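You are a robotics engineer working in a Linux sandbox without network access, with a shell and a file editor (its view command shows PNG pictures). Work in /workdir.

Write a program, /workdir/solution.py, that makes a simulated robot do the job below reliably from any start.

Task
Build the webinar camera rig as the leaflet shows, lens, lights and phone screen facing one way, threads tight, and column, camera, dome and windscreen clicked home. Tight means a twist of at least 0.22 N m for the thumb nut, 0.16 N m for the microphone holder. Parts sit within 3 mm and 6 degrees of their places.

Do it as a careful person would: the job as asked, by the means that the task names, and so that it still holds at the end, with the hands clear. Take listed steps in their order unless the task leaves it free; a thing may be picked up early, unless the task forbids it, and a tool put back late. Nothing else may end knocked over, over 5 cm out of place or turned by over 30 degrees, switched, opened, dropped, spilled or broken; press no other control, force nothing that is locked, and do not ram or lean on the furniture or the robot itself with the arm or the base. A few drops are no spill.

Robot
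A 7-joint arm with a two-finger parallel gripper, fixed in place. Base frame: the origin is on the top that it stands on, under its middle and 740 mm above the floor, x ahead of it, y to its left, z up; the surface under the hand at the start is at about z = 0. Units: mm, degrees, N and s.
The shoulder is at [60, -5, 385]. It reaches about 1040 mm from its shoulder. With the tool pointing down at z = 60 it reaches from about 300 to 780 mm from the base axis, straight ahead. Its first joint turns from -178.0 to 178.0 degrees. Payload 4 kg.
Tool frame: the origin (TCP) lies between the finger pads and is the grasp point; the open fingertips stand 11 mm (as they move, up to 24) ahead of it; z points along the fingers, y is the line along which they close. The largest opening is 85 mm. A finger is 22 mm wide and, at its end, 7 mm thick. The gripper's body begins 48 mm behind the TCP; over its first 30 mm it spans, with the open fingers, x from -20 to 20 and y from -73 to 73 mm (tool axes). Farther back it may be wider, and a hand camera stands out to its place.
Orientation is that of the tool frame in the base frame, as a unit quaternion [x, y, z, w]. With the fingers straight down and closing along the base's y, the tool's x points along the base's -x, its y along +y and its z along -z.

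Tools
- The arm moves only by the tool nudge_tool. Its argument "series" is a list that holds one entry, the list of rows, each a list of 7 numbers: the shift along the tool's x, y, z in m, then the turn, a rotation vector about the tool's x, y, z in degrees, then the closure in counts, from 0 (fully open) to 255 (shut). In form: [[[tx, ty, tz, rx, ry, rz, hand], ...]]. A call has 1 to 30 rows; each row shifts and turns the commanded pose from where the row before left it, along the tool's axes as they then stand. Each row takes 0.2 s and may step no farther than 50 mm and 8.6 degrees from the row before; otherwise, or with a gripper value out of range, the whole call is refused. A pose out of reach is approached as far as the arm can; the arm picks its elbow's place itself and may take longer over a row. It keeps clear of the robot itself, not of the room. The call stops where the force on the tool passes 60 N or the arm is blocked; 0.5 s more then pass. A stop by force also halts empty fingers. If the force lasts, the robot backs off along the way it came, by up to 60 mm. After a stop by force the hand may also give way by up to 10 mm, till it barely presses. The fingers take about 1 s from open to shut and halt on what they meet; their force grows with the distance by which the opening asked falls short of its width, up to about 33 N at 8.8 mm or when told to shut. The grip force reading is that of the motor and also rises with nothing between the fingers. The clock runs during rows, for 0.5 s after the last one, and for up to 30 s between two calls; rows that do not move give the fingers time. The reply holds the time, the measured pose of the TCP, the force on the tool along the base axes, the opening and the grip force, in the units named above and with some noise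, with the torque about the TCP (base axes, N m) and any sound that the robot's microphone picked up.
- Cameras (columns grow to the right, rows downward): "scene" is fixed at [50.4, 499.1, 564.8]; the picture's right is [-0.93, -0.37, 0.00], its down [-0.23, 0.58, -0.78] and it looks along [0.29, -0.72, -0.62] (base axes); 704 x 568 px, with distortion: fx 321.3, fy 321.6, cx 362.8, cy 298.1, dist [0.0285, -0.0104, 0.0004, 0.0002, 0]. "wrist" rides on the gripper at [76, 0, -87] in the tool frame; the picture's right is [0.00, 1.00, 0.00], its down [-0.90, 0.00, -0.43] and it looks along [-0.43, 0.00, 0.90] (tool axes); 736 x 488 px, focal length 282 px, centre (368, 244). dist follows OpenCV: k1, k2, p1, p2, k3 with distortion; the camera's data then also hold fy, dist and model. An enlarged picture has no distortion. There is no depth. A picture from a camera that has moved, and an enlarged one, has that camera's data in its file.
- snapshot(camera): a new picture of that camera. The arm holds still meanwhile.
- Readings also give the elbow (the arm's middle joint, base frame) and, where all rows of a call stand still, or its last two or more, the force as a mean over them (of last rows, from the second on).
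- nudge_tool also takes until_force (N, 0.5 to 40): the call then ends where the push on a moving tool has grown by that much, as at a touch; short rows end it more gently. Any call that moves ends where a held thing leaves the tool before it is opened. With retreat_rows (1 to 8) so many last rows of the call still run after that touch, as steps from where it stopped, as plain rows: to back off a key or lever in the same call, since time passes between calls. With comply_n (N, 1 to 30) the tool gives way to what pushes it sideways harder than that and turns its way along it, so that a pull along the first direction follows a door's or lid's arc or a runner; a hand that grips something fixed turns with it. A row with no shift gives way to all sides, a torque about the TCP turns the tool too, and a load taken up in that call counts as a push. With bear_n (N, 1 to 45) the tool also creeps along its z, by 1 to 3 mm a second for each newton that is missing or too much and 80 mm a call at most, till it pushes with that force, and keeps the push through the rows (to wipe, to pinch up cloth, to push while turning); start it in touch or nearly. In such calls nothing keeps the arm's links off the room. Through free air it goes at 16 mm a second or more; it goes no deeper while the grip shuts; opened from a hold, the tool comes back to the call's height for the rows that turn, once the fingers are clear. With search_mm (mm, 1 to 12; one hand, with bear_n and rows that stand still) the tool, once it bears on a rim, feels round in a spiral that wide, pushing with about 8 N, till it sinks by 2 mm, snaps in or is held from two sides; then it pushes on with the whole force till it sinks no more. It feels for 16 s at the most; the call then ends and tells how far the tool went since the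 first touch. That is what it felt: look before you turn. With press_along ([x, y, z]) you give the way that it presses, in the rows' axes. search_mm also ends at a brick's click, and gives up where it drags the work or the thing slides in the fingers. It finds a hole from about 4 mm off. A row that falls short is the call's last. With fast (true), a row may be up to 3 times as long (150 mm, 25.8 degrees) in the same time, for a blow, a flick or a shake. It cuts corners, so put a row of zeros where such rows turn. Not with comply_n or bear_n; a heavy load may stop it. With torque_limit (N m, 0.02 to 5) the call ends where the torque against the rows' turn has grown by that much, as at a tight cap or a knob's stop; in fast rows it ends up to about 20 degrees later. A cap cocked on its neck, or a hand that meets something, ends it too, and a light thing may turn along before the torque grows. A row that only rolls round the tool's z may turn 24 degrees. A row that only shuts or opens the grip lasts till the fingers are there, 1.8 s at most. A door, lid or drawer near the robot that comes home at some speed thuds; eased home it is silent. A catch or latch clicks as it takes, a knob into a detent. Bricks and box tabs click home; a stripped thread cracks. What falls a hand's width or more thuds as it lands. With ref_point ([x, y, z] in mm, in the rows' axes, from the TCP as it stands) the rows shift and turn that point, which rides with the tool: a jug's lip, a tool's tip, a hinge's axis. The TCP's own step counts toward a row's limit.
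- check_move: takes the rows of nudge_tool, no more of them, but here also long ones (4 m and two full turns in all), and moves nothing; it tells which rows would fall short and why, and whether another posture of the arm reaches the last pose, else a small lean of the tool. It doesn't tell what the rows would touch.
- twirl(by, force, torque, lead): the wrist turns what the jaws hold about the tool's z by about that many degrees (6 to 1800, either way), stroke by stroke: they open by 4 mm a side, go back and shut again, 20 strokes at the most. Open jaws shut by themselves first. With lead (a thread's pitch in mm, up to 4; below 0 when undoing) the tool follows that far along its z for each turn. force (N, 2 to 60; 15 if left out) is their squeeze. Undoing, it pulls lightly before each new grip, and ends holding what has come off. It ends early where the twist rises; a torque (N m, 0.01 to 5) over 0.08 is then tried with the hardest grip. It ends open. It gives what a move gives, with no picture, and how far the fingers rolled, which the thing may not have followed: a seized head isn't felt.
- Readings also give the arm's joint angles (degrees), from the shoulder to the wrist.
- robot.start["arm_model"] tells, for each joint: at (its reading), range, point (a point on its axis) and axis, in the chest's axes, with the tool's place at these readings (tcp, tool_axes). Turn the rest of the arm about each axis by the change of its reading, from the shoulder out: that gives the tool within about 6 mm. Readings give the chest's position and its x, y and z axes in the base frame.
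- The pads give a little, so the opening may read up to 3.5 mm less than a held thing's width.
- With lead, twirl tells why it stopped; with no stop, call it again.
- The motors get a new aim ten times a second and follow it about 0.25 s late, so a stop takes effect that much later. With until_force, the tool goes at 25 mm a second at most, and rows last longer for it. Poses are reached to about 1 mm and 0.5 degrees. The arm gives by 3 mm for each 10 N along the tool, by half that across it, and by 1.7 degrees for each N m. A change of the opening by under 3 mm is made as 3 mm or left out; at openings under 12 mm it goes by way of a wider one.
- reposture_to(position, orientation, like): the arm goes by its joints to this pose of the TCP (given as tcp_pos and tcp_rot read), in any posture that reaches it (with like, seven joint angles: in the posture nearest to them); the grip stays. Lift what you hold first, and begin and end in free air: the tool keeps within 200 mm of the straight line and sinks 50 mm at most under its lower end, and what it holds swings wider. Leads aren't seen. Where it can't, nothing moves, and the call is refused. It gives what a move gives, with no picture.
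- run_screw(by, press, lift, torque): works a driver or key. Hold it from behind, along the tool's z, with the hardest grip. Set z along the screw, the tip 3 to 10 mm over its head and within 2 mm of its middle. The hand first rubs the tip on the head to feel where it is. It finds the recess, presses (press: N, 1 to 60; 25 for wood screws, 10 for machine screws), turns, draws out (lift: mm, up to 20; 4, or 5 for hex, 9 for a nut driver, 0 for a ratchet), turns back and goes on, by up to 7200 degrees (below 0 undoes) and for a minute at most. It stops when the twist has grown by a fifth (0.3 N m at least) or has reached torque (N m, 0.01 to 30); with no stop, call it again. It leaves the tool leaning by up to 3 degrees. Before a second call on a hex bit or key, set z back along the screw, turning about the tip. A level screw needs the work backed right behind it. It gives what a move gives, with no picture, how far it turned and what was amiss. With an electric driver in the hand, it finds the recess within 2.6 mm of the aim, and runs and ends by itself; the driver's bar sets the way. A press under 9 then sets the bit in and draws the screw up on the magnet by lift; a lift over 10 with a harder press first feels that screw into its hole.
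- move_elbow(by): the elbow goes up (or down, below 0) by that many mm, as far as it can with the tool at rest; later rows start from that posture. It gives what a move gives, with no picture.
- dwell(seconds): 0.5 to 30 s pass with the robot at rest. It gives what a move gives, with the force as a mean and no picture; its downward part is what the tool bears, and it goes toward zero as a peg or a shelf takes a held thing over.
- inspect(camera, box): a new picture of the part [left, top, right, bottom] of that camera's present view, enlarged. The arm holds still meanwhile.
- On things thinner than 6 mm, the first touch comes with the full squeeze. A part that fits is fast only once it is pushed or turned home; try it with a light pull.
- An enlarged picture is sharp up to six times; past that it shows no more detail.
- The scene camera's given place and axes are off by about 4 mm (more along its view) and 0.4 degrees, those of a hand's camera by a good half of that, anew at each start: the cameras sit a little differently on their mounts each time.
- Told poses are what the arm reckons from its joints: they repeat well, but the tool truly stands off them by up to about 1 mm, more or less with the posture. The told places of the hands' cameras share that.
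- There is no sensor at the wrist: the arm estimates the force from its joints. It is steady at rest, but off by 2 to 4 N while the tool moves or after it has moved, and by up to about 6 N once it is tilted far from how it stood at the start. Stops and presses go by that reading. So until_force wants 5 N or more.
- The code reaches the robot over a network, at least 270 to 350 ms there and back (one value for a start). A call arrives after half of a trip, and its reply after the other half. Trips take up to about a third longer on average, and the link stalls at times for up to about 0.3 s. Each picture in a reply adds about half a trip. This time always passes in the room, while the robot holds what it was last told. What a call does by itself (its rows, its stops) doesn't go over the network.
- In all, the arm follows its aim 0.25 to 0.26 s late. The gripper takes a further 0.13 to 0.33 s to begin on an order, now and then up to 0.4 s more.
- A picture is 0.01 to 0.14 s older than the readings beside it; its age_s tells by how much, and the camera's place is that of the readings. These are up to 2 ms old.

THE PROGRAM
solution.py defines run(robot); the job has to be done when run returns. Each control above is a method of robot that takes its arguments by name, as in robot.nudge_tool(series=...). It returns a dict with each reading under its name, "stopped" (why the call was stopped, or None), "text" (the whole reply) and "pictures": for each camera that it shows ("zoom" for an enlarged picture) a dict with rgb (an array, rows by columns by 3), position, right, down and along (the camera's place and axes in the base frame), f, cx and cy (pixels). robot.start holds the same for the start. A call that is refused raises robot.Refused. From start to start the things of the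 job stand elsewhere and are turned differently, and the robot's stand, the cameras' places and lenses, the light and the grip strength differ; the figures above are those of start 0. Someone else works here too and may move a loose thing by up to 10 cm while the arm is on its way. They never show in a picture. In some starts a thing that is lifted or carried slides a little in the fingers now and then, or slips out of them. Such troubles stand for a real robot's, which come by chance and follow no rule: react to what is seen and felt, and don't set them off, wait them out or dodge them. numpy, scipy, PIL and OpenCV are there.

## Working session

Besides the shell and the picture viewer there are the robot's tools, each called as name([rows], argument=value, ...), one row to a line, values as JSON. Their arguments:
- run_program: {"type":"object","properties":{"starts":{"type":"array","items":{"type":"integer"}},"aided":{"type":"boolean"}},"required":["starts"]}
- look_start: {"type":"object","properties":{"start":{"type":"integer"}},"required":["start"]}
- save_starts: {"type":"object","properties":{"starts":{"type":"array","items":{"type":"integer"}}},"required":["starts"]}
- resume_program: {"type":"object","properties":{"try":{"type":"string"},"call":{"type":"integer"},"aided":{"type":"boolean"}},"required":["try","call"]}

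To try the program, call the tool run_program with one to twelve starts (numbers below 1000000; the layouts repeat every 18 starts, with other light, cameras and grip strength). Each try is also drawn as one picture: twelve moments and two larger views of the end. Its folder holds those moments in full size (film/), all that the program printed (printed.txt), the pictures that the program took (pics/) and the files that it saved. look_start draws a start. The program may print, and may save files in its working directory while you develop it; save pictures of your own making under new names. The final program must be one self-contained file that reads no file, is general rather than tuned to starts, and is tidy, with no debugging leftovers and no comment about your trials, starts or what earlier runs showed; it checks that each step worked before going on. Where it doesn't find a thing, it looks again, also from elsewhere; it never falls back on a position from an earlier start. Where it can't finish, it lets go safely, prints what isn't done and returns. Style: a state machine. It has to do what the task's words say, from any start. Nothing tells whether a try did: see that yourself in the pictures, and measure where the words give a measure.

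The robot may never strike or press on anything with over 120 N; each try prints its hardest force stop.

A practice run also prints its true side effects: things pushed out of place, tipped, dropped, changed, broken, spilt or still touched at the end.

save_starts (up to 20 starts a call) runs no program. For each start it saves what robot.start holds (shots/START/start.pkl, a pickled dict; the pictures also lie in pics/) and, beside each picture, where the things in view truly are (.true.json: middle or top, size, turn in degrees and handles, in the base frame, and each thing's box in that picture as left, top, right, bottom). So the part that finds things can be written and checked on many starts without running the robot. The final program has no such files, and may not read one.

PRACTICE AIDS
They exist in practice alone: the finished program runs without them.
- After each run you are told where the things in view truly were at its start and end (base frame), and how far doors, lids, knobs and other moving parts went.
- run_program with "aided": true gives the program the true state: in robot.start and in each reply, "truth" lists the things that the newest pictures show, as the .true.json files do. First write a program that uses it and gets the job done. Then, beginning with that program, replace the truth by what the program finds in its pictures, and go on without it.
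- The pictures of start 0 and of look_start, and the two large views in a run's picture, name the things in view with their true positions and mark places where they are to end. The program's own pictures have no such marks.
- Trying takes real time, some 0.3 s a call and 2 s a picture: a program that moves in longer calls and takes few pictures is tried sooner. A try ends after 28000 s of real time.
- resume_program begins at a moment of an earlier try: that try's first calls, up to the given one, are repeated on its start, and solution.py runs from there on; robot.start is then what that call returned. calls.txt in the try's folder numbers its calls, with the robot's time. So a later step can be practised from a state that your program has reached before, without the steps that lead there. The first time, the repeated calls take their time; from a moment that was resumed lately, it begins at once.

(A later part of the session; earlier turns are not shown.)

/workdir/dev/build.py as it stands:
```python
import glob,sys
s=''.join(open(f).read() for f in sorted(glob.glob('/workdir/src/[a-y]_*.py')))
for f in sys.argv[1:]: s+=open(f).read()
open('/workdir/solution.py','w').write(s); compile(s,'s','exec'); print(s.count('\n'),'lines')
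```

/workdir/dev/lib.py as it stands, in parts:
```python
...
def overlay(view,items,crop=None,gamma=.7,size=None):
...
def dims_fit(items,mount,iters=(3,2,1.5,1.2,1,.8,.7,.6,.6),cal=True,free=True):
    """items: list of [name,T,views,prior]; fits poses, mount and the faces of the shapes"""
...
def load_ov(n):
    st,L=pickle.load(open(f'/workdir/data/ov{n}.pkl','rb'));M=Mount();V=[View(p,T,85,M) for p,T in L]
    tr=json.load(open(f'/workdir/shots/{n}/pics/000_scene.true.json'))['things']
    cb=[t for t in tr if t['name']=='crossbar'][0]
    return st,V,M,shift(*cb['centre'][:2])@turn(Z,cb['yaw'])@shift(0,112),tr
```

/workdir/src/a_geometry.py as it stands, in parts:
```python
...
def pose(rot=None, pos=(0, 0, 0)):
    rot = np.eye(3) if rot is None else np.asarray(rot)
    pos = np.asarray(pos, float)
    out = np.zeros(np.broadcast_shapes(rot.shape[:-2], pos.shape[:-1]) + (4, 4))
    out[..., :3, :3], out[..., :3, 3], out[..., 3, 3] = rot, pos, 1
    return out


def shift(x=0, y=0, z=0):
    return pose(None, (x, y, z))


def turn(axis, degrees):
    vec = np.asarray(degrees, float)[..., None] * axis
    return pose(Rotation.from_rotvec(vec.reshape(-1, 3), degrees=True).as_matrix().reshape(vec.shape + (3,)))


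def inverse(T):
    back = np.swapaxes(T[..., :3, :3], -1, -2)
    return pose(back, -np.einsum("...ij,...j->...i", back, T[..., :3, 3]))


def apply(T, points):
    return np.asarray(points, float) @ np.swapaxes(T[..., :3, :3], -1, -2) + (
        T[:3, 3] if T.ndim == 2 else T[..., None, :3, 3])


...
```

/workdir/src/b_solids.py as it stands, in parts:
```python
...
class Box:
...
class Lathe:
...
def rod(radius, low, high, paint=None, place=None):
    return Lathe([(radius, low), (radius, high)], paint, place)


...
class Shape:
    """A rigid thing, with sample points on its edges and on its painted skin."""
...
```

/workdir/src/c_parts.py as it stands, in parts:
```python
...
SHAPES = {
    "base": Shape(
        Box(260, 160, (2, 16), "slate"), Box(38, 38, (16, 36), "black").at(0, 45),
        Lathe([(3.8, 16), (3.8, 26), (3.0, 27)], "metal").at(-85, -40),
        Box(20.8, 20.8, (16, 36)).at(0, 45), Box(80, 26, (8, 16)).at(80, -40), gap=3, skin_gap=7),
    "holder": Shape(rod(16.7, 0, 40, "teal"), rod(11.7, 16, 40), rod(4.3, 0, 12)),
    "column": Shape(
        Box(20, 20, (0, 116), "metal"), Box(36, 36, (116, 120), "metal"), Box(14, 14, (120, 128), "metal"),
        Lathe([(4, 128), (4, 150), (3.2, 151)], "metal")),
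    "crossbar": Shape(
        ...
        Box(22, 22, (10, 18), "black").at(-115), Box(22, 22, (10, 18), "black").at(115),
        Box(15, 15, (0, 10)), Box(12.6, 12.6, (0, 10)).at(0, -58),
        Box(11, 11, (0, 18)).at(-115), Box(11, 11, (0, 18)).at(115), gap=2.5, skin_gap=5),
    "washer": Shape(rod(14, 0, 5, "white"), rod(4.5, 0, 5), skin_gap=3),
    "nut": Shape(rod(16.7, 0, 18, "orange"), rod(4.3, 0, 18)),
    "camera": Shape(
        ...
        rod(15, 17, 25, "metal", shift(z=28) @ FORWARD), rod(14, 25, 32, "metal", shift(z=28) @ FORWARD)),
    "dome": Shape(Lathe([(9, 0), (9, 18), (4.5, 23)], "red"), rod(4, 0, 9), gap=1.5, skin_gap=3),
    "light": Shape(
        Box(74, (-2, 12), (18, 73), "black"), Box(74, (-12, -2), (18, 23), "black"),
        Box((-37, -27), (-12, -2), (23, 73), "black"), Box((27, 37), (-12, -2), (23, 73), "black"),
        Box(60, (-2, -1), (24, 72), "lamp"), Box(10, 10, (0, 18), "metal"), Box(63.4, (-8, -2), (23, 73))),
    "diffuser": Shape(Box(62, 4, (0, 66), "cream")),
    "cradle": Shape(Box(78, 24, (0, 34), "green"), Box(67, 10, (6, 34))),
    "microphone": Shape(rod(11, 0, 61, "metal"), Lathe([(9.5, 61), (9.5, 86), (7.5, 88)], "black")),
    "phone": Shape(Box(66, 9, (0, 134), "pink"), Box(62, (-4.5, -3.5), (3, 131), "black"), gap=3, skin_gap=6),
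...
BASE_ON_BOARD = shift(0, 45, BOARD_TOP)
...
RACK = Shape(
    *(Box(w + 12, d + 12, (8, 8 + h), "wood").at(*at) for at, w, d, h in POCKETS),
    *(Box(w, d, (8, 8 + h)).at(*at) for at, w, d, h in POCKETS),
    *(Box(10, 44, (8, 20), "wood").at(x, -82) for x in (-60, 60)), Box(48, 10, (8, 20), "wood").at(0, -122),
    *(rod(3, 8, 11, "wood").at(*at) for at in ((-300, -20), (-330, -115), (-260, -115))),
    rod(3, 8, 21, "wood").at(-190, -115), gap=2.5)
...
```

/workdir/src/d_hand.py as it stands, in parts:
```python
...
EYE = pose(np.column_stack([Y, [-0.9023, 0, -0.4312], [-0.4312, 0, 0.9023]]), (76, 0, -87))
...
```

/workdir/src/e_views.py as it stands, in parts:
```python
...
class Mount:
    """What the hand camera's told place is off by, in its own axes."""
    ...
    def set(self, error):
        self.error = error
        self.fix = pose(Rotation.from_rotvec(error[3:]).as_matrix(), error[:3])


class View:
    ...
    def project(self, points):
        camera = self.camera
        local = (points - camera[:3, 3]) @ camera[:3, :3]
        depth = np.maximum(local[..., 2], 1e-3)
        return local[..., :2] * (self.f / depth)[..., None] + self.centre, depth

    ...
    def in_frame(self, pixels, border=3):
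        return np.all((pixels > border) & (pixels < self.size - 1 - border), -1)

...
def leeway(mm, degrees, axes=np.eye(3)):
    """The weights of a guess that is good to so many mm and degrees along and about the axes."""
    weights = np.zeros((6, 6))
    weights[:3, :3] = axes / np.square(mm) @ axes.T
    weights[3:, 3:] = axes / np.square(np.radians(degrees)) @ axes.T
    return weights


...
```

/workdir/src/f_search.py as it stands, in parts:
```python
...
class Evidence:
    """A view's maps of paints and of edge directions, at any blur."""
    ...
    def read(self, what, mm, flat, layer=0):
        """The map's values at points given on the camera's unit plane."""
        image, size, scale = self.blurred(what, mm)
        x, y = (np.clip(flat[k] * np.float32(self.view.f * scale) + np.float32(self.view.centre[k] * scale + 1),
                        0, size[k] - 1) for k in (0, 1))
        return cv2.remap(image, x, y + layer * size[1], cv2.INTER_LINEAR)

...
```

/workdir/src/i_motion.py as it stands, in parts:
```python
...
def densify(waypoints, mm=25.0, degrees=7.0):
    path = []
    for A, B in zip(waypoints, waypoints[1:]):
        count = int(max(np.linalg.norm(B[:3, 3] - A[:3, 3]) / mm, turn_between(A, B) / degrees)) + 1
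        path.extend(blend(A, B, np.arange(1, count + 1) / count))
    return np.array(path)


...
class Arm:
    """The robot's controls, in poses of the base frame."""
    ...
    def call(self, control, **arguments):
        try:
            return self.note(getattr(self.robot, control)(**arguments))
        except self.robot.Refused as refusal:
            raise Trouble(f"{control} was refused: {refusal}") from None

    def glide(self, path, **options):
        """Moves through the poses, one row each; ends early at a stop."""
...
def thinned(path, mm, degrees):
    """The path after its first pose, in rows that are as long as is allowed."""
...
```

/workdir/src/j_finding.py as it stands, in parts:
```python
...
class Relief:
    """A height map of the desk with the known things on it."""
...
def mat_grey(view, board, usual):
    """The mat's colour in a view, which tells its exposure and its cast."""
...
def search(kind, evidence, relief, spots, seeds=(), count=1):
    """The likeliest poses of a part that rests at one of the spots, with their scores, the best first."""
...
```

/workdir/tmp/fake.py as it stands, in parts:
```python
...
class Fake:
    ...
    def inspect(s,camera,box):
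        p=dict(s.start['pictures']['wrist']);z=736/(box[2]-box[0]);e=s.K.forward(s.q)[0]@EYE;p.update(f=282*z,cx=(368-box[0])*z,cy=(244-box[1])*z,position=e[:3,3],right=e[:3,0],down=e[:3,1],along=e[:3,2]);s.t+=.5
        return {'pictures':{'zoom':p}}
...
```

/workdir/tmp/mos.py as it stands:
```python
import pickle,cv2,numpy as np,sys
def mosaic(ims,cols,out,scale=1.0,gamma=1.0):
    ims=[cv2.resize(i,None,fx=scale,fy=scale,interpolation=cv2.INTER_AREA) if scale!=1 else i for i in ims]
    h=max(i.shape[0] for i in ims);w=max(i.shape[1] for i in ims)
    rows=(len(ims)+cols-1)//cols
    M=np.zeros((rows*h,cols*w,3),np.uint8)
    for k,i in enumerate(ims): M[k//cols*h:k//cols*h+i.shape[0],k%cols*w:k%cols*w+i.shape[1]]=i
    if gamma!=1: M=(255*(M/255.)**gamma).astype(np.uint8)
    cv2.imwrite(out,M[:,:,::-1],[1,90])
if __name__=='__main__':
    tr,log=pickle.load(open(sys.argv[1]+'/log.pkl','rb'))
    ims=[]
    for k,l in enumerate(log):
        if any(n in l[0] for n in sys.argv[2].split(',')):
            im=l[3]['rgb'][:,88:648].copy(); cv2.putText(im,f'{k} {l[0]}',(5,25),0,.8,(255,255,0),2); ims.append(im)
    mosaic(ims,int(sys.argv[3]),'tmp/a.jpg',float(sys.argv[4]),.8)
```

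View /workdir/tmp/a.jpg

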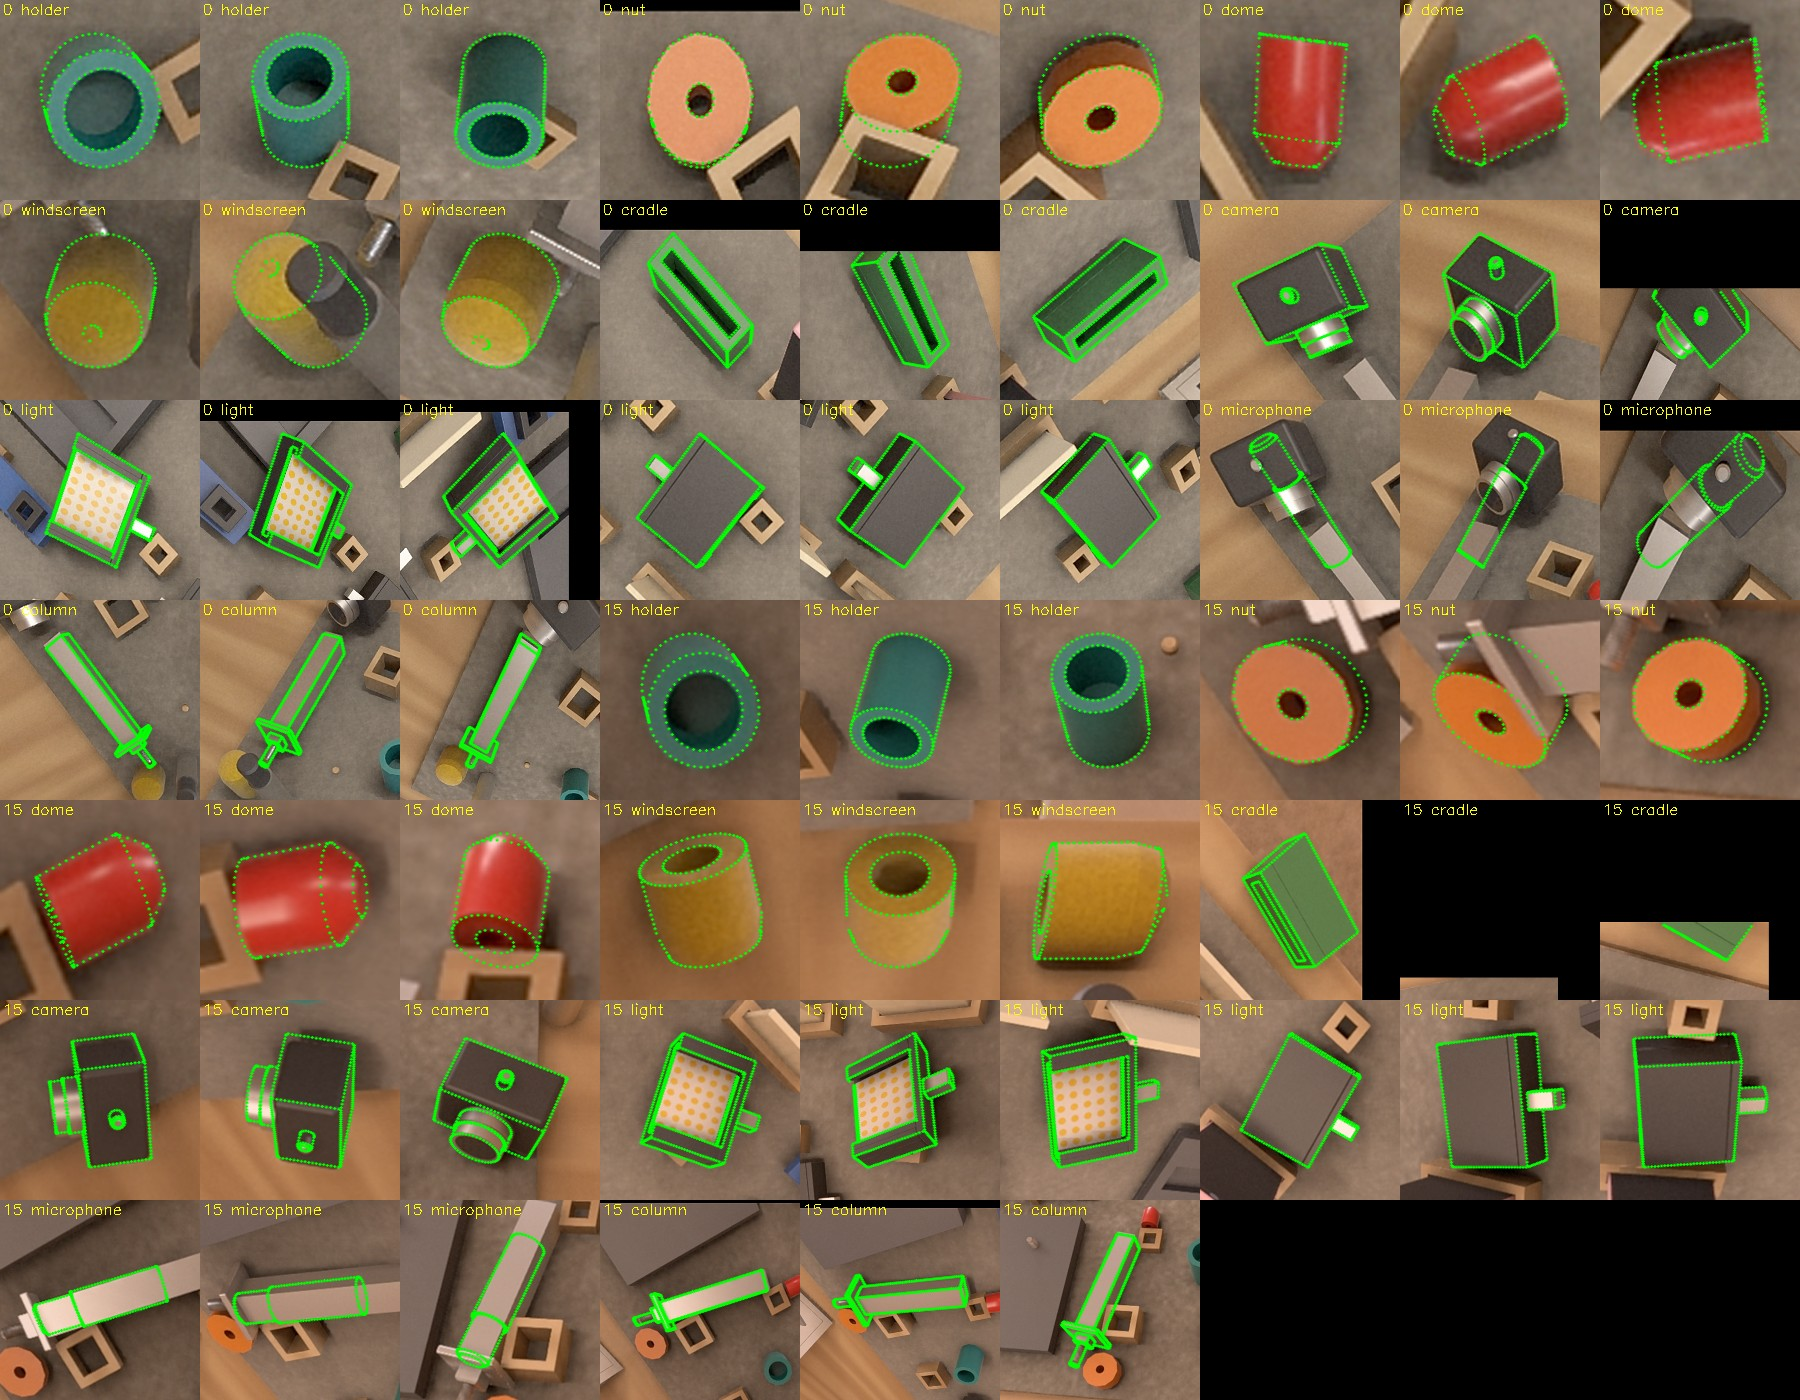

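```bash
cd /workdir && sed -i 's/Box(74, (-2, 12), (18, 73), "black"), Box(74, (-12, -2), (18, 23), "black")/Box(74, (-2, 12), (17, 73), "black"), Box(74, (-12, -2), (17, 23), "black")/; s/Box(10, 10, (0, 18), "metal")/Box(10, 10, (0, 17), "metal")/' src/c_parts.py
cat > tmp/m3.py <<'EOF'
exec(open('/workdir/dev/lib.py').read())
import os
TN={'holder':'microphone holder','nut':'thumb nut','dome':'signal dome','windscreen':'foam windscreen','cradle':'phone cradle','camera':'small camera','light':'video light','microphone':'pencil microphone','column':'square column'}
cal=pickle.load(open('data/cal.pkl','rb'));ims=[]
for n in (6,12):
    _,_,_,B,tr=load_ov(n)
    _,log=pickle.load(open(f'runs/005_start{n}/log.pkl','rb'))
    M=Mount();M.set(cal[n]);V=[View(l[3],pose(l[5],l[4]),85,M) for l in log];N=[l[0] for l in log]
    tight=leeway([1,1,.1],.1)
    items=[['base',B@BASE_ON_BOARD,V[0:9],tight],['crossbar',B@shift(0,-82,20),V[9:15],tight],['washer',B@shift(-190,-115,16),V[15:18],leeway([2,2,.2],1)],['diffuser',B@shift(210,-120,8),V[18:21],leeway([2,2,.2],2)]]
    dims_fit(items,M,free=False)
    f=f'tmp/close{n}.pkl'
    if not os.path.exists(f):
        rel=Relief(B,[(RACK,B)]);found=[]
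        for name in dict.fromkeys(N[21:]):
            kind=[k for k in TN if TN[k]==name[:-1]][0];vs=[k for k in range(len(V)) if N[k]==name]
            c=np.array([t for t in tr if t['name']==TN[kind]][int(name[-1])]['centre'])
            ev=[Evidence(V[k],mat_grey(V[k],B,None),np.linalg.norm(V[k].eye-c)) for k in vs]
            P,m=search(kind,ev,rel,c+np.array([(x,y,0) for x in(-6,-3,0,3,6) for y in(-6,-3,0,3,6)]));found.append((kind,P[0],vs))
        pickle.dump(found,open(f,'wb'))
    for kind,T,vs in pickle.load(open(f,'rb')): items.append([kind,T,[V[k] for k in vs],leeway([3,3,1],4)])
    sh=dims_fit(items,M)
    for k,T,vs,_ in items[4:]:
        c=apply(T,SHAPES[k].middle);t=min((t for t in tr if t['name']==TN[k]),key=lambda t:np.linalg.norm(c-t['centre']));print(k,c-t['centre'],end='; ')
        if k in sys.argv[1]:
            for v in vs: ims.append(overlay(v,[(SHAPES[k],T)],1.15,size=300))
    print()
mosaic(ims,6,'tmp/a.jpg')
EOF
timeout 550 python3 tmp/m3.py column,nut,microphone,light
```

```text
mount [-0.06  3.42 -1.48] [ 0.22 -0.03  0.17]
base: B[-130.1 130.3 -80.0 80.4 2.2 15.8] B[-18.8 18.9 26.0 63.9 16.6 36.3] L[4.0 16.5 4.0 25.5 3.0 27.1] B[-10.7 10.5 34.6 55.6 (16) 36.1] B[40.1 120.1 -53.0 -27.1 (8) 15.7] 
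camera: B[-29.4 29.0 -16.8 17.0 10.9 45.2] B[(-6) (6) (-6) (6) (0) (9)] L[3.5 48.0 3.6 53.0 2.5 54.1] L[15.6 16.8 16.1 25.0] L[14.2 24.6 14.6 32.1] 
column: B[-10.3 9.9 -10.2 10.1 (0) 115.7] B[-17.4 17.8 -17.6 17.9 115.6 120.5] B[-7.5 6.9 -7.3 6.9 119.9 128.2] L[4.1 127.8 3.9 150.6 (3.2) 150.7] 
cradle: B[-38.9 38.7 -12.0 11.9 0.2 34.1] B[-33.9 34.0 -5.3 5.4 (6) 34.0] 
crossbar: B[(-135) 134.7 -15.0 15.1 0.3 10.0] B[-20.0 20.1 -75.2 -15.0 0.5 10.0] B[(-126) (-104) (-11) (11) (10) (18)] B[104.0 125.7 -10.8 11.0 10.1 17.8] B[-7.4 7.7 -7.4 7.6 (0) 10.1] B[-6.2 6.3 -64.6 -51.9 (0) 10.0] B[(-120.5) (-109.5) (-5.5) (5.5) (0) (18)] B[109.2 120.6 -5.4 5.5 (0) 18.1] 
diffuser: B[-30.7 30.7 -2.3 2.2 (0) 65.5] 
dome: L[8.9 -0.1 8.9 18.3 5.1 22.9] L[3.7 -0.1 (4) (9)] 
holder: L[16.7 0.1 16.6 40.1] L[(11.7) (16) 11.6 40.2] L[(4.3) (0) (4.3) (12)] 
light: B[-37.0 37.3 -1.7 11.6 16.8 72.9] B[-37.0 36.8 -12.4 -2.0 17.5 23.4] B[-37.1 -27.0 -11.5 -2.0 (23) 73.0] B[27.2 37.0 -11.6 -2.0 (23) 73.0] B[(-30) (30) -2.1 (-1) 23.8 71.2] B[-5.2 5.1 -5.0 (5) -0.3 16.9] B[-31.9 31.9 -9.5 -1.7 22.7 72.9] 
microphone: L[11.1 0.9 11.1 61.3] L[9.7 (61) 9.4 85.5 7.5 87.5] 
nut: L[16.4 1.6 16.6 17.2] L[(4.3) (0) 4.3 17.3] 
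washer: L[14.1 0.1 14.1 5.2] L[(4.5) (0) 4.5 5.2] 
windscreen: L[18.1 -0.5 18.1 (26) 16.0 35.5 3.3 41.1] L[(9.8) (0) (9.8) (26)] 
mount [ 0.29  3.53 -1.86] [ 0.23 -0.1   0.18]
light [1.87 0.4  1.2 ]; light [1.09 0.99 0.9 ]; column [ 5.12 -3.08  0.28]; camera [ 0.31 -0.03  0.99]; dome [1.05 0.68 0.57]; holder [ 1.39 -0.01  0.33]; nut [0.26 0.01 2.04]; windscreen [ 0.99 -0.48  0.44]; cradle [0.77 1.88 0.01]; microphone [ 1.18 -0.47  0.71]; 
mount [ 0.27  1.82 -4.87] [ 0.11 -0.24  0.03]
base: B[-129.7 130.0 -80.0 79.7 2.4 15.7] B[-18.7 19.0 26.1 63.8 15.5 35.3] L[4.0 16.5 3.0 26.9 3.0 26.9] B[-10.3 10.7 34.6 55.1 (16) 35.3] B[39.9 120.0 -53.1 -27.2 (8) 15.4] 
camera: B[-28.8 28.6 -16.5 16.9 10.6 45.8] B[(-6) (6) (-6) (6) (0) (9)] L[3.5 47.8 3.6 52.9 2.5 54.0] L[(15) (17) 15.1 25.3] L[14.7 25.3 14.5 32.1] 
column: B[-9.7 10.3 -10.3 10.1 -0.7 115.6] B[-17.6 17.9 -18.1 17.7 115.6 120.2] B[(-7) 6.4 -7.7 6.4 120.3 128.6] L[3.8 128.2 4.0 (150) (3.2) (151)] 
cradle: B[-39.0 38.8 -11.9 11.8 0.7 33.8] B[-33.8 33.9 -5.3 5.4 (6) 33.6] 
crossbar: B[(-135) 134.9 -14.9 14.9 -0.0 9.7] B[-19.9 19.9 -74.9 -15.2 -0.2 9.5] B[(-126) (-104) (-11) (11) (10) (18)] B[104.1 125.9 -10.8 10.9 10.0 17.6] B[-7.4 7.4 -7.4 7.4 (0) 9.7] B[-6.3 6.4 -64.3 -51.7 (0) 9.6] B[(-120.5) (-109.5) (-5.5) (5.5) (0) (18)] B[109.4 120.5 -5.4 5.4 (0) 17.7] 
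diffuser: B[-30.9 30.9 -2.2 2.2 -0.4 65.3] 
dome: L[8.9 -0.1 8.8 18.2 4.7 23.0] L[3.7 -0.2 (4) (9)] 
holder: L[16.8 0.1 16.7 39.7] L[(11.7) (16) 11.5 39.8] L[(4.3) (0) (4.3) (12)] 
light: B[-36.9 36.5 -2.1 11.8 17.1 72.9] B[-37.0 36.7 -11.6 -1.8 17.4 22.9] B[-36.6 -27.0 -12.2 -2.1 (23) 72.9] B[26.9 36.9 -12.0 (-2) (23) 73.0] B[(-30) (30) -2.6 (-1) 25.1 71.2] B[-5.2 4.9 -5.1 5.3 0.9 16.9] B[-32.1 32.5 (-8) -1.9 23.5 73.0] 
microphone: L[11.0 1.0 11.0 61.2] L[9.4 61.1 9.5 85.1 7.5 87.2] 
nut: L[16.8 0.6 16.6 17.5] L[(4.3) (0) 4.3 17.5] 
washer: L[14.1 -0.3 14.0 4.7] L[(4.5) (0) 4.4 4.7] 
windscreen: L[18.1 -0.5 18.0 (26) 16.0 35.5 2.4 41.1] L[(9.8) (0) (9.8) (26)] 
mount [ 0.45  0.28 -3.37] [-0.14 -0.27  0.03]
light [ 0.01 -0.54 -0.75]; light [ 0.02 -0.39 -0.16]; column [-4.4   0.88 -0.68]; camera [-0.24 -0.7   0.14]; dome [ 0.66 -0.63 -0.7 ]; holder [-0.14 -0.56  0.09]; nut [ 0.02 -0.53  0.25]; windscreen [ 0.07 -0.62 -0.37]; cradle [ 0.17 -0.71 -0.14]; microphone [ 0.09 -0.73  0.67]; 
```

View /workdir/tmp/a.jpg

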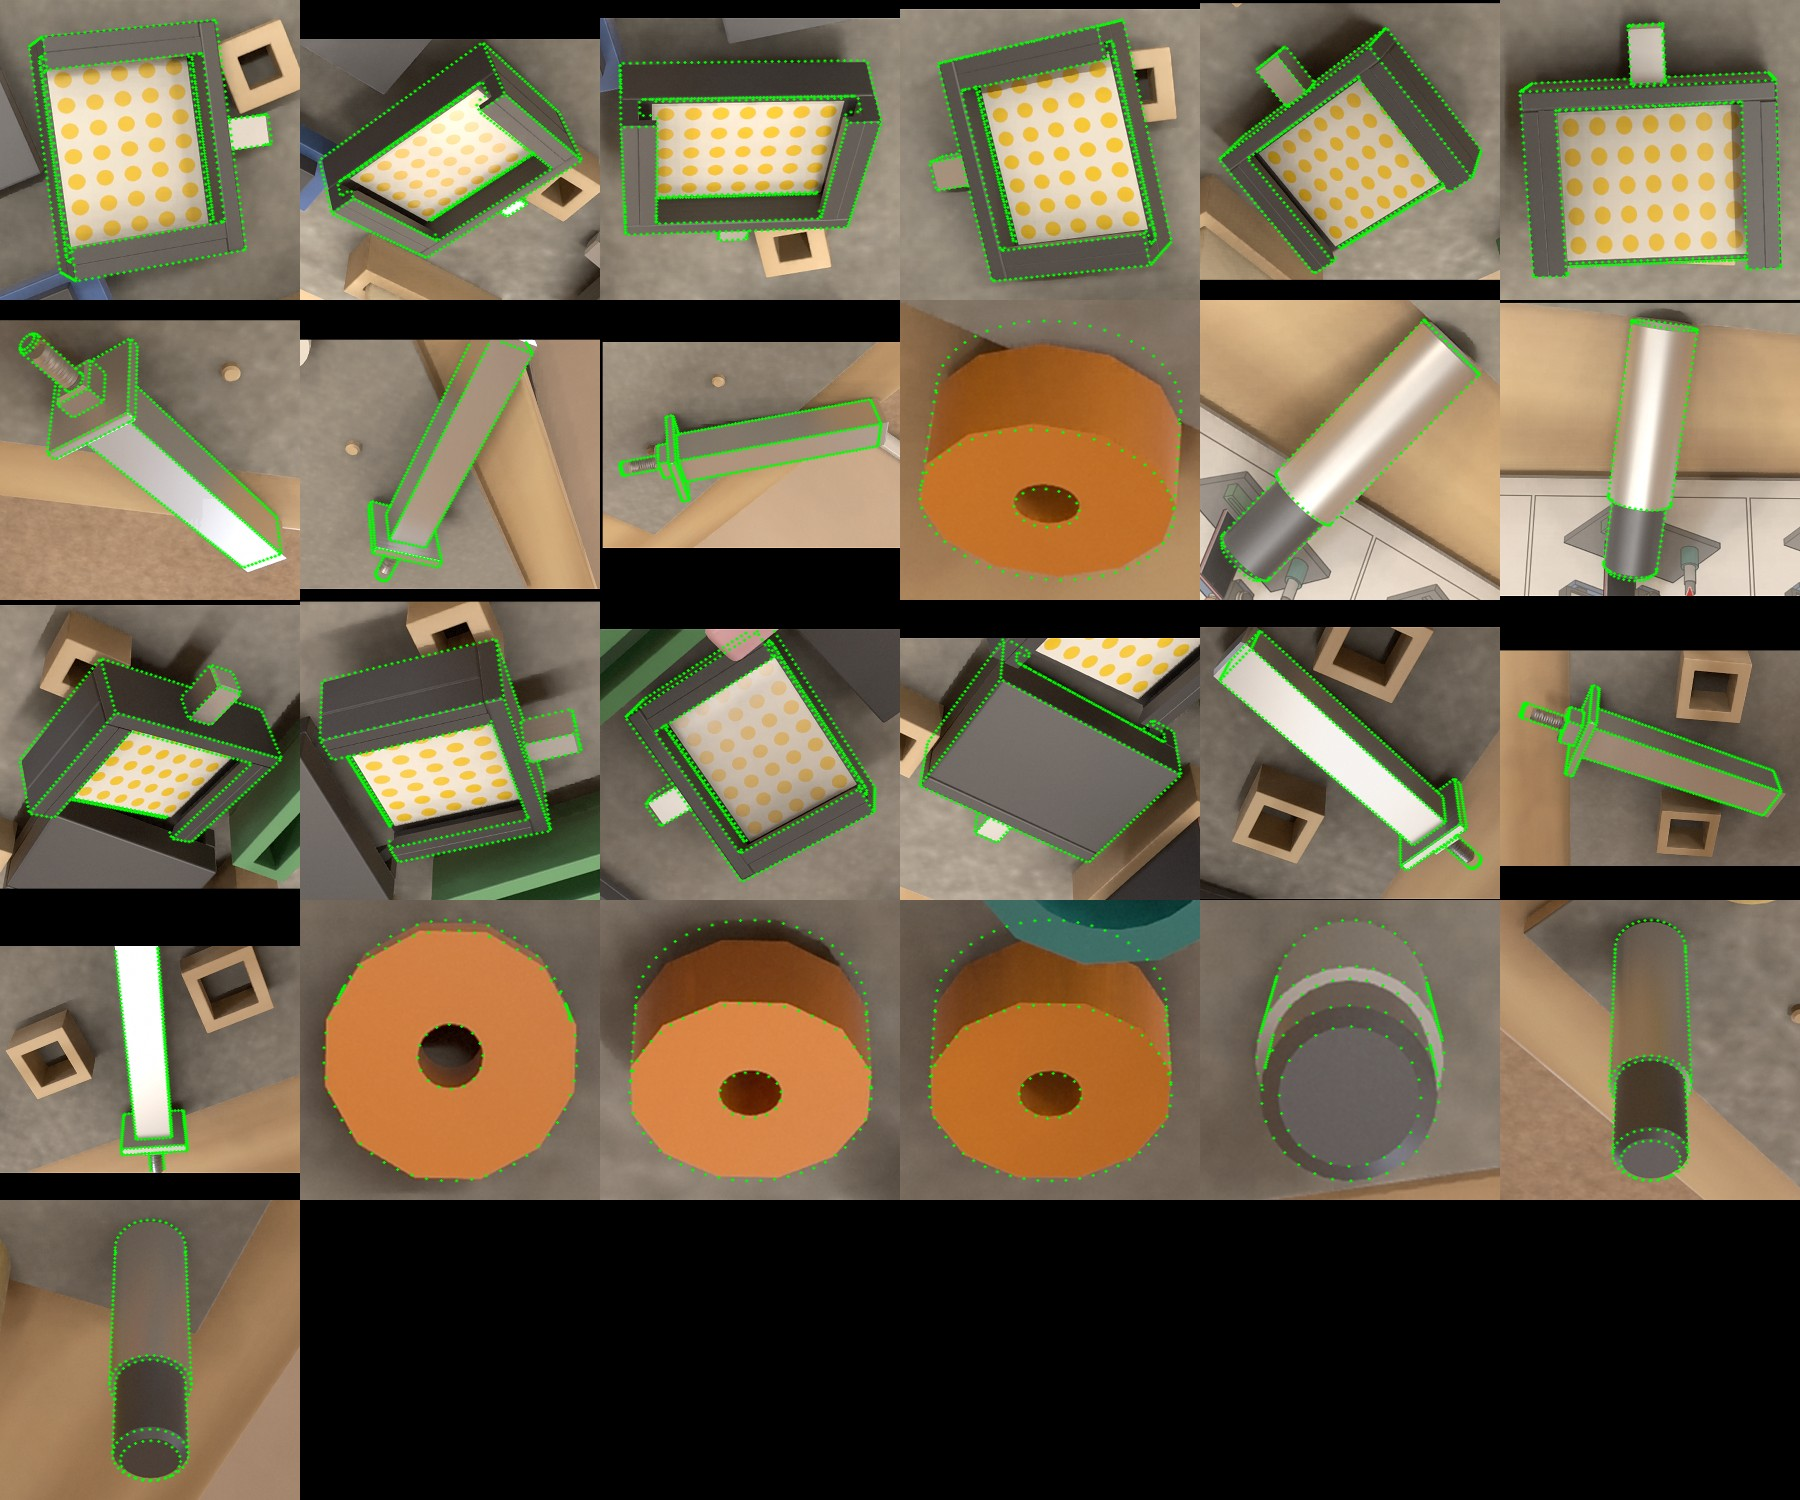

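```bash
cd /workdir && python3 - <<'EOF'
s=open('src/c_parts.py').read()
def rep(a,b):
    global s
    assert a in s,a
    s=s.replace(a,b)
rep('''Box(20, 20, (0, 116), "metal"), Box(36, 36, (116, 120), "metal"), Box(14, 14, (120, 128), "metal"),
        Lathe([(4, 128), (4, 150), (3.2, 151)], "metal")''','''Box(20, 20, (0, 120), "metal"), Box(35.6, 35.6, (120, 124), "metal"), Box(14, 14, (124, 132), "metal"),
        Lathe([(4, 132), (4, 154), (3.2, 155)], "metal")''')
rep('Shape(rod(16.7, 0, 18, "orange"), rod(4.3, 0, 18))','Shape(rod(16.7, 4, 18, "orange"), rod(9, 0, 4, "orange"), rod(4.3, 0, 18))')
rep('[(3.8, 16), (3.8, 26), (3.0, 27)]','[(4, 16), (4, 25.8), (3, 27)]')
rep('Box(15, 15, (0, 10))','Box(14.8, 14.8, (0, 10))')
rep('Lathe([(9, 0), (9, 18), (4.5, 23)], "red"), rod(4, 0, 9)','Lathe([(8.9, 0), (8.9, 18.2), (4.9, 23)], "red"), rod(3.7, 0, 9)')
rep('Box(62, 4, (0, 66), "cream")','Box(61.8, 4.2, (0, 66), "cream")')
rep('Box(67, 10, (6, 34))','Box(67.8, 10.8, (6, 34))')
rep('[(9.5, 61), (9.5, 86), (7.5, 88)]','[(9.5, 61), (9.5, 85.7), (7.5, 88)]')
rep('Box(60, (-2, -1), (24, 72), "lamp")','Box(60, (-2, -1), (24.5, 71.3), "lamp")')
rep('Box(63.4, (-8, -2), (23, 73))','Box(64, (-8, -2), (23, 73))')
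open('src/c_parts.py','w').write(s)
EOF
cat > tmp/f1.py <<'EOF'
exec(open('/workdir/dev/lib.py').read())
cal=pickle.load(open('data/cal.pkl','rb'));ims=[]
for n in (12,15,8):
    st,V,M,B,tr=load_ov(n);M.set(cal[n]);print(st['opening'])
    for v in V:
        ok=v.in_frame(v.project(apply(v.tool,np.array([[11,42.5,-20],[-11,-42.5,-20],[11,-42.5,-20]])))[0]).all()
        if ok:
            v.shows=lambda p,*a,v=v:v.in_frame(v.project(p)[0])
            for s in (-1,1):
                sh=Shape(Box(22,sorted((s*42.5,s*50)),(11-38,11),'x'))
                ims.append(overlay(v,[(sh,v.tool)],1.3,size=450,gamma=.5))
            if len(ims)%4==0: break
mosaic(ims,4,'tmp/a.jpg')
EOF
timeout 550 python3 tmp/f1.py
```

```text
85.0
85.2
85.2
```

View /workdir/tmp/a.jpg

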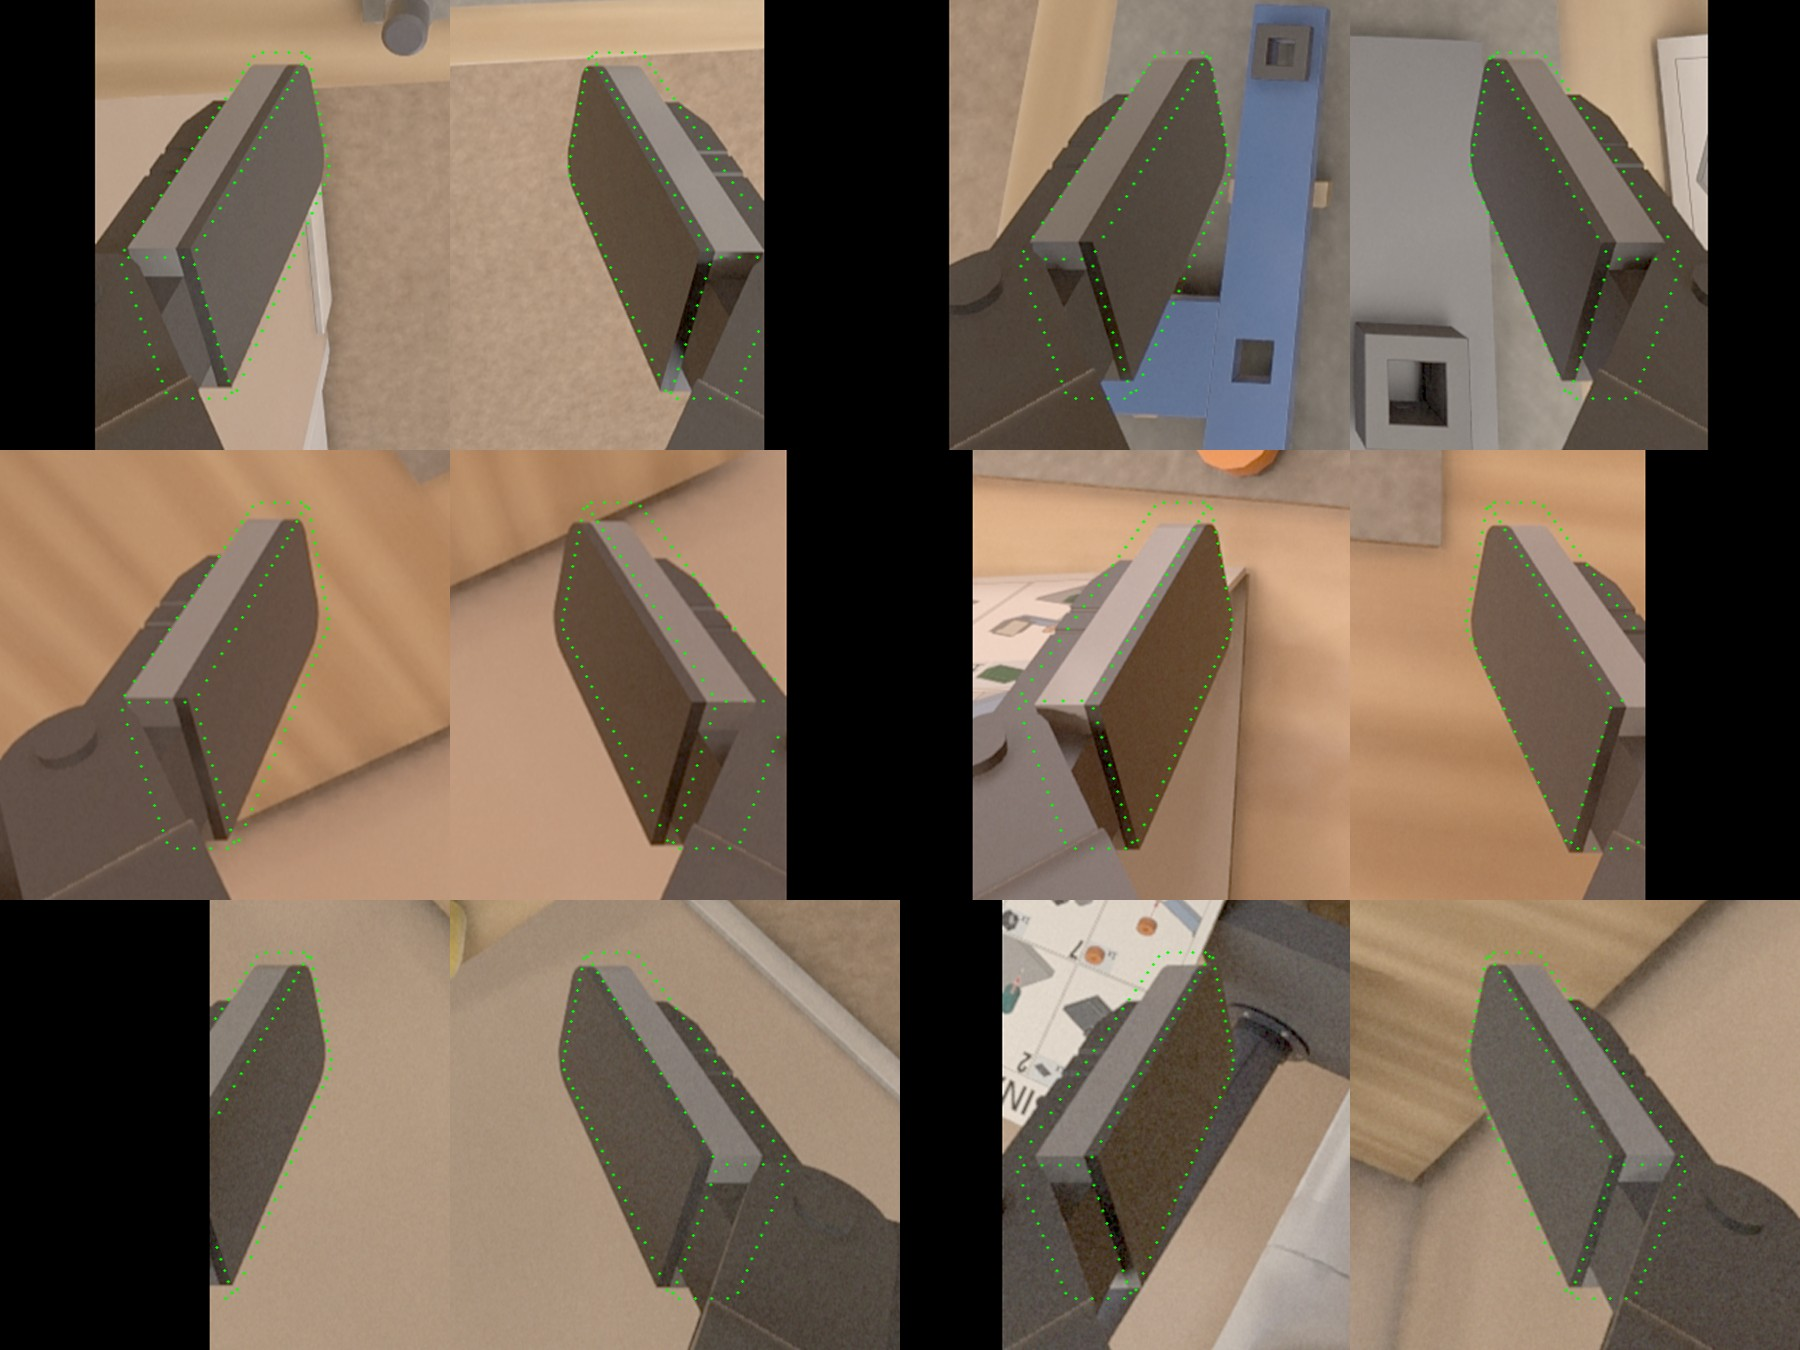

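```bash
cd /workdir && cat > tmp/f2.py <<'EOF'
exec(open('/workdir/dev/lib.py').read())
for n in (15,12,8):
    st,V,M,B,tr=load_ov(n)
    v0=View(st['pictures']['wrist'],pose(Rotation.from_quat(st['tcp_rot']).as_matrix(),st['tcp_pos']),85,M)
    for v in [v0]+V:
        D=inverse(v.tool@EYE)@v.told;print(n,D[:3,3],Rotation.from_matrix(D[:3,:3]).as_rotvec(degrees=True),v.f)
print({k:v for k,v in st['pictures']['wrist'].items() if k!='rgb'})
EOF
timeout 550 python3 tmp/f2.py; cat runs/009_start15/calls.txt | head -30; cat runs/009_start15/pics/001*.json
```

```text
15 [-1.    0.24  0.67] [ 0.1   0.02 -0.05] 282.1
15 [-1.39  1.61  1.53] [-0.02  0.19  0.13] 501.4
15 [-0.87  0.13  0.5 ] [ 0.2   0.08 -0.07] 559.5
15 [0.73 2.05 0.59] [-0.02  0.05  0.04] 617.2
15 [0.83 1.29 1.28] [ 0.28 -0.1  -0.12] 547.7
15 [0.86 0.72 0.34] [-0.07 -0.06 -0.06] 754.9
15 [0.24 1.24 1.14] [ 0.1  -0.05 -0.03] 517.4
15 [0.81 0.97 0.27] [-0.01 -0.06 -0.03] 716.9
15 [ 0.59 -0.11  0.47] [ 0.1  -0.05 -0.2 ] 519.4
12 [-0.7  -0.17  0.36] [0.04 0.07 0.01] 282.1
12 [-0.8   0.3   0.73] [0.02 0.31 0.09] 620.0
12 [ 0.15 -0.64  0.86] [ 0.02 -0.03  0.06] 566.4
12 [ 0.34 -0.83  0.13] [ 0.01 -0.04 -0.03] 573.5
12 [ 0.66 -0.63  0.33] [ 0.02 -0.01  0.01] 491.6
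12 [ 0.39 -0.74 -0.08] [ 0.05 -0.05 -0.09] 578.2
12 [ 0.76 -0.04  0.48] [ 0.05 -0.02 -0.02] 525.3
12 [ 0.56 -1.08 -1.41] [ 0.12 -0.06  0.03] 543.4
12 [0.34 0.74 1.36] [ 0.08 -0.16  0.08] 578.2
8 [-0.7   0.15  0.62] [ 0.09 -0.05  0.11] 282.1
8 [-0.75  0.36  0.39] [ 0.12 -0.01 -0.01] 605.2
8 [-0.53  0.19  0.94] [-0.06 -0.02  0.16] 527.4
8 [0.88 0.02 0.46] [-0.03 -0.1   0.02] 474.6
8 [1.02 0.61 0.56] [ 0.13 -0.27  0.04] 555.0
8 [0.9  0.43 1.44] [-0.04 -0.09  0.03] 575.9
8 [0.82 0.73 0.28] [ 0.04 -0.15  0.02] 539.2
8 [ 1.72  0.84 -0.23] [ 0.14 -0.04  0.29] 578.3
8 [ 0.06 -1.44 -1.15] [ 0.04 -0.1   0.1 ] 500.5
{'position': array([386.9, 131.9, 432.5]), 'right': array([0., 1., 0.]), 'down': array([ 0.9 , -0.  ,  0.43]), 'along': array([ 0.43, -0.  , -0.9 ]), 'f': 282.1, 'cx': 368.0, 'cy': 244.0, 'age_s': 0.046}
1 2.1 s nudge_tool
2 2.5 s inspect
3 3.0 s inspect
4 5.4 s nudge_tool
5 5.7 s inspect
6 6.3 s inspect
7 10.2 s nudge_tool
8 10.6 s inspect
9 11.1 s inspect
10 14.0 s nudge_tool
11 14.3 s inspect
12 14.9 s inspect
13 17.6 s nudge_tool
14 17.9 s inspect
15 18.5 s inspect
16 22.1 s nudge_tool
17 22.5 s inspect
18 23.0 s inspect
19 26.3 s nudge_tool
20 26.7 s inspect
21 27.2 s inspect
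22 30.0 s nudge_tool
23 30.3 s inspectcat: 'runs/009_start15/pics/001*.json': No such file or directory
```

```bash
cd /workdir && cat > dev/t_settle.py <<'EOF'
import pickle
def run(robot):
    np.set_printoptions(precision=2,suppress=True,linewidth=170)
    out=open('o.txt','w')
    def P(*x): print(*x,file=out,flush=True)
    arm=Arm(robot);T0=arm.tool.copy();log=[]
    def d(A,B):
        D=inverse(A)@B;return np.r_[D[:3,3],Rotation.from_matrix(D[:3,:3]).as_rotvec(degrees=True)]
    for goal in [T0@shift(60,80,60)@turn(Z,50),T0@shift(-40,-80,40)@turn(Y,25),T0@shift(0,0,80)@turn(X,30)@turn(Z,-60)]:
        arm.glide(thinned(np.array([arm.tool,*densify([arm.tool,goal])]),48,8.4))
        for k in range(3):
            p=robot.inspect(camera='wrist',box=[150,190,586,480])['pictures']['zoom'];v=View(p,arm.tool,85,arm.mount)
            P(k,arm.reply['time_s'],'tool',d(goal,arm.tool),'cam',d(arm.tool@EYE,v.told),p['age_s'],arm.opening,arm.force);log.append((p,arm.tool))
            arm.call('dwell',seconds=.5)
    pickle.dump(log,open('log.pkl','wb'))
EOF
python3 dev/build.py dev/t_settle.py
```

```text
1213 lines
```

run_program(starts=[15])

```text
start 15: the program ran to its end; ended at 24 s after 21 calls; force stops 0; side effects: none; picture: runs/010_start15/film.png
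truly, at the start (base frame, mm): crossbar middle [390.0, 507.0, 29.0], turned -180.0 degrees; thick washer middle [580.0, 510.0, 19.0], turned -180.0 degrees; video light middle [173.0, 456.0, 33.0], turned 111.0 degrees; diffuser middle [180.0, 515.0, 41.0], turned -180.0 degrees; video light middle [86.0, 367.0, 20.0], turned -80.0 degrees; diffuser middle [70.0, 515.0, 41.0], turned -180.0 degrees; pencil microphone middle [814.0, 424.0, 44.0], turned -121.0 degrees; phone cradle middle [200.0, 597.0, 12.0], turned 172.0 degrees; pink phone middle [70.0, 310.0, 75.0], turned -180.0 degrees; square column middle [565.0, 334.0, 23.0], turned 81.0 degrees; thumb nut middle [578.0, 255.0, 17.0], turned 88.0 degrees; small camera middle [769.0, 333.0, 36.0], turned -20.0 degrees; signal dome middle [597.0, 437.0, 17.0], turned 179.0 degrees; microphone holder middle [668.0, 375.0, 28.0], turned -35.0 degrees; foam windscreen middle [836.0, 537.0, 18.0], turned -92.0 degrees; rig leaflet middle [391.0, 78.0, 133.0], turned -172.0 degrees
truly, at the end (base frame, mm): crossbar middle [390.0, 507.0, 29.0], turned -180.0 degrees; thick washer middle [580.0, 510.0, 19.0], turned -180.0 degrees; video light middle [173.0, 456.0, 33.0], turned 111.0 degrees; diffuser middle [180.0, 515.0, 41.0], turned -180.0 degrees; video light middle [86.0, 367.0, 20.0], turned -80.0 degrees; diffuser middle [70.0, 515.0, 41.0], turned -180.0 degrees; pencil microphone middle [814.0, 424.0, 44.0], turned -121.0 degrees; phone cradle middle [200.0, 597.0, 12.0], turned 172.0 degrees; pink phone middle [70.0, 310.0, 75.0], turned -180.0 degrees; square column middle [565.0, 334.0, 23.0], turned 81.0 degrees; thumb nut middle [578.0, 255.0, 17.0], turned 88.0 degrees; small camera middle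 [769.0, 333.0, 36.0], turned -20.0 degrees; signal dome middle [597.0, 437.0, 17.0], turned 179.0 degrees; microphone holder middle [668.0, 375.0, 28.0], turned -35.0 degrees; foam windscreen middle [836.0, 537.0, 18.0], turned -92.0 degrees; rig leaflet middle [427.0, 19.0, 133.0], turned 174.0 degrees
```

```bash
cd /workdir && cat runs/010_start15/o.txt
```

```text
0 1.9 tool [-0.28 -0.76  0.1   0.15  0.06  0.31] cam [ 0.08  1.08  0.81  0.08  0.06 -0.21] 0.022 85.2 [ 3.9 -3.  -0.4]
1 3.8 tool [-0.34 -0.68 -0.3   0.15  0.06  0.05] cam [ 0.35  0.97  1.21  0.09 -0.04  0.  ] 0.041 85.2 [ 4.  -2.5 -0.7]
2 5.7 tool [-0.34 -0.68 -0.3   0.15  0.06  0.05] cam [ 0.35  0.97  1.21  0.09 -0.03 -0.01] 0.036 85.2 [ 4.  -2.6 -0.6]
0 10.1 tool [-0.23  0.9  -0.22 -0.02 -0.4   0.11] cam [-0.41  0.88  0.85  0.11 -0.09 -0.14] 0.036 85.2 [3.6 0.3 2.2]
1 12.0 tool [-0.22  0.9   0.01  0.09 -0.4   0.14] cam [-0.71  0.98  0.66  0.11  0.03 -0.11] 0.045 85.2 [3.6 0.4 2. ]
2 14.0 tool [-0.22  0.8   0.01  0.09 -0.4   0.14] cam [-0.61  0.98  0.66  0.11  0.03 -0.1 ] 0.024 85.2 [3.7 0.2 2. ]
0 18.3 tool [ 0.6  -0.69 -0.31 -0.19 -0.11 -0.27] cam [-0.16  0.49  0.72  0.25 -0.03 -0.06] 0.02 85.2 [ 3.7 -2.7 -0.1]
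1 20.2 tool [ 0.27 -0.27 -0.25 -0.17  0.07 -0.19] cam [-0.85 -0.08  0.54  0.07  0.05 -0.07] 0.026 85.2 [ 2.5 -2.3 -0.9]
2 22.1 tool [ 0.27 -0.27 -0.25 -0.17  0.07 -0.19] cam [-0.82 -0.08  0.64  0.07  0.06 -0.08] 0.042 85.2 [ 2.6 -2.3 -0.8]
```

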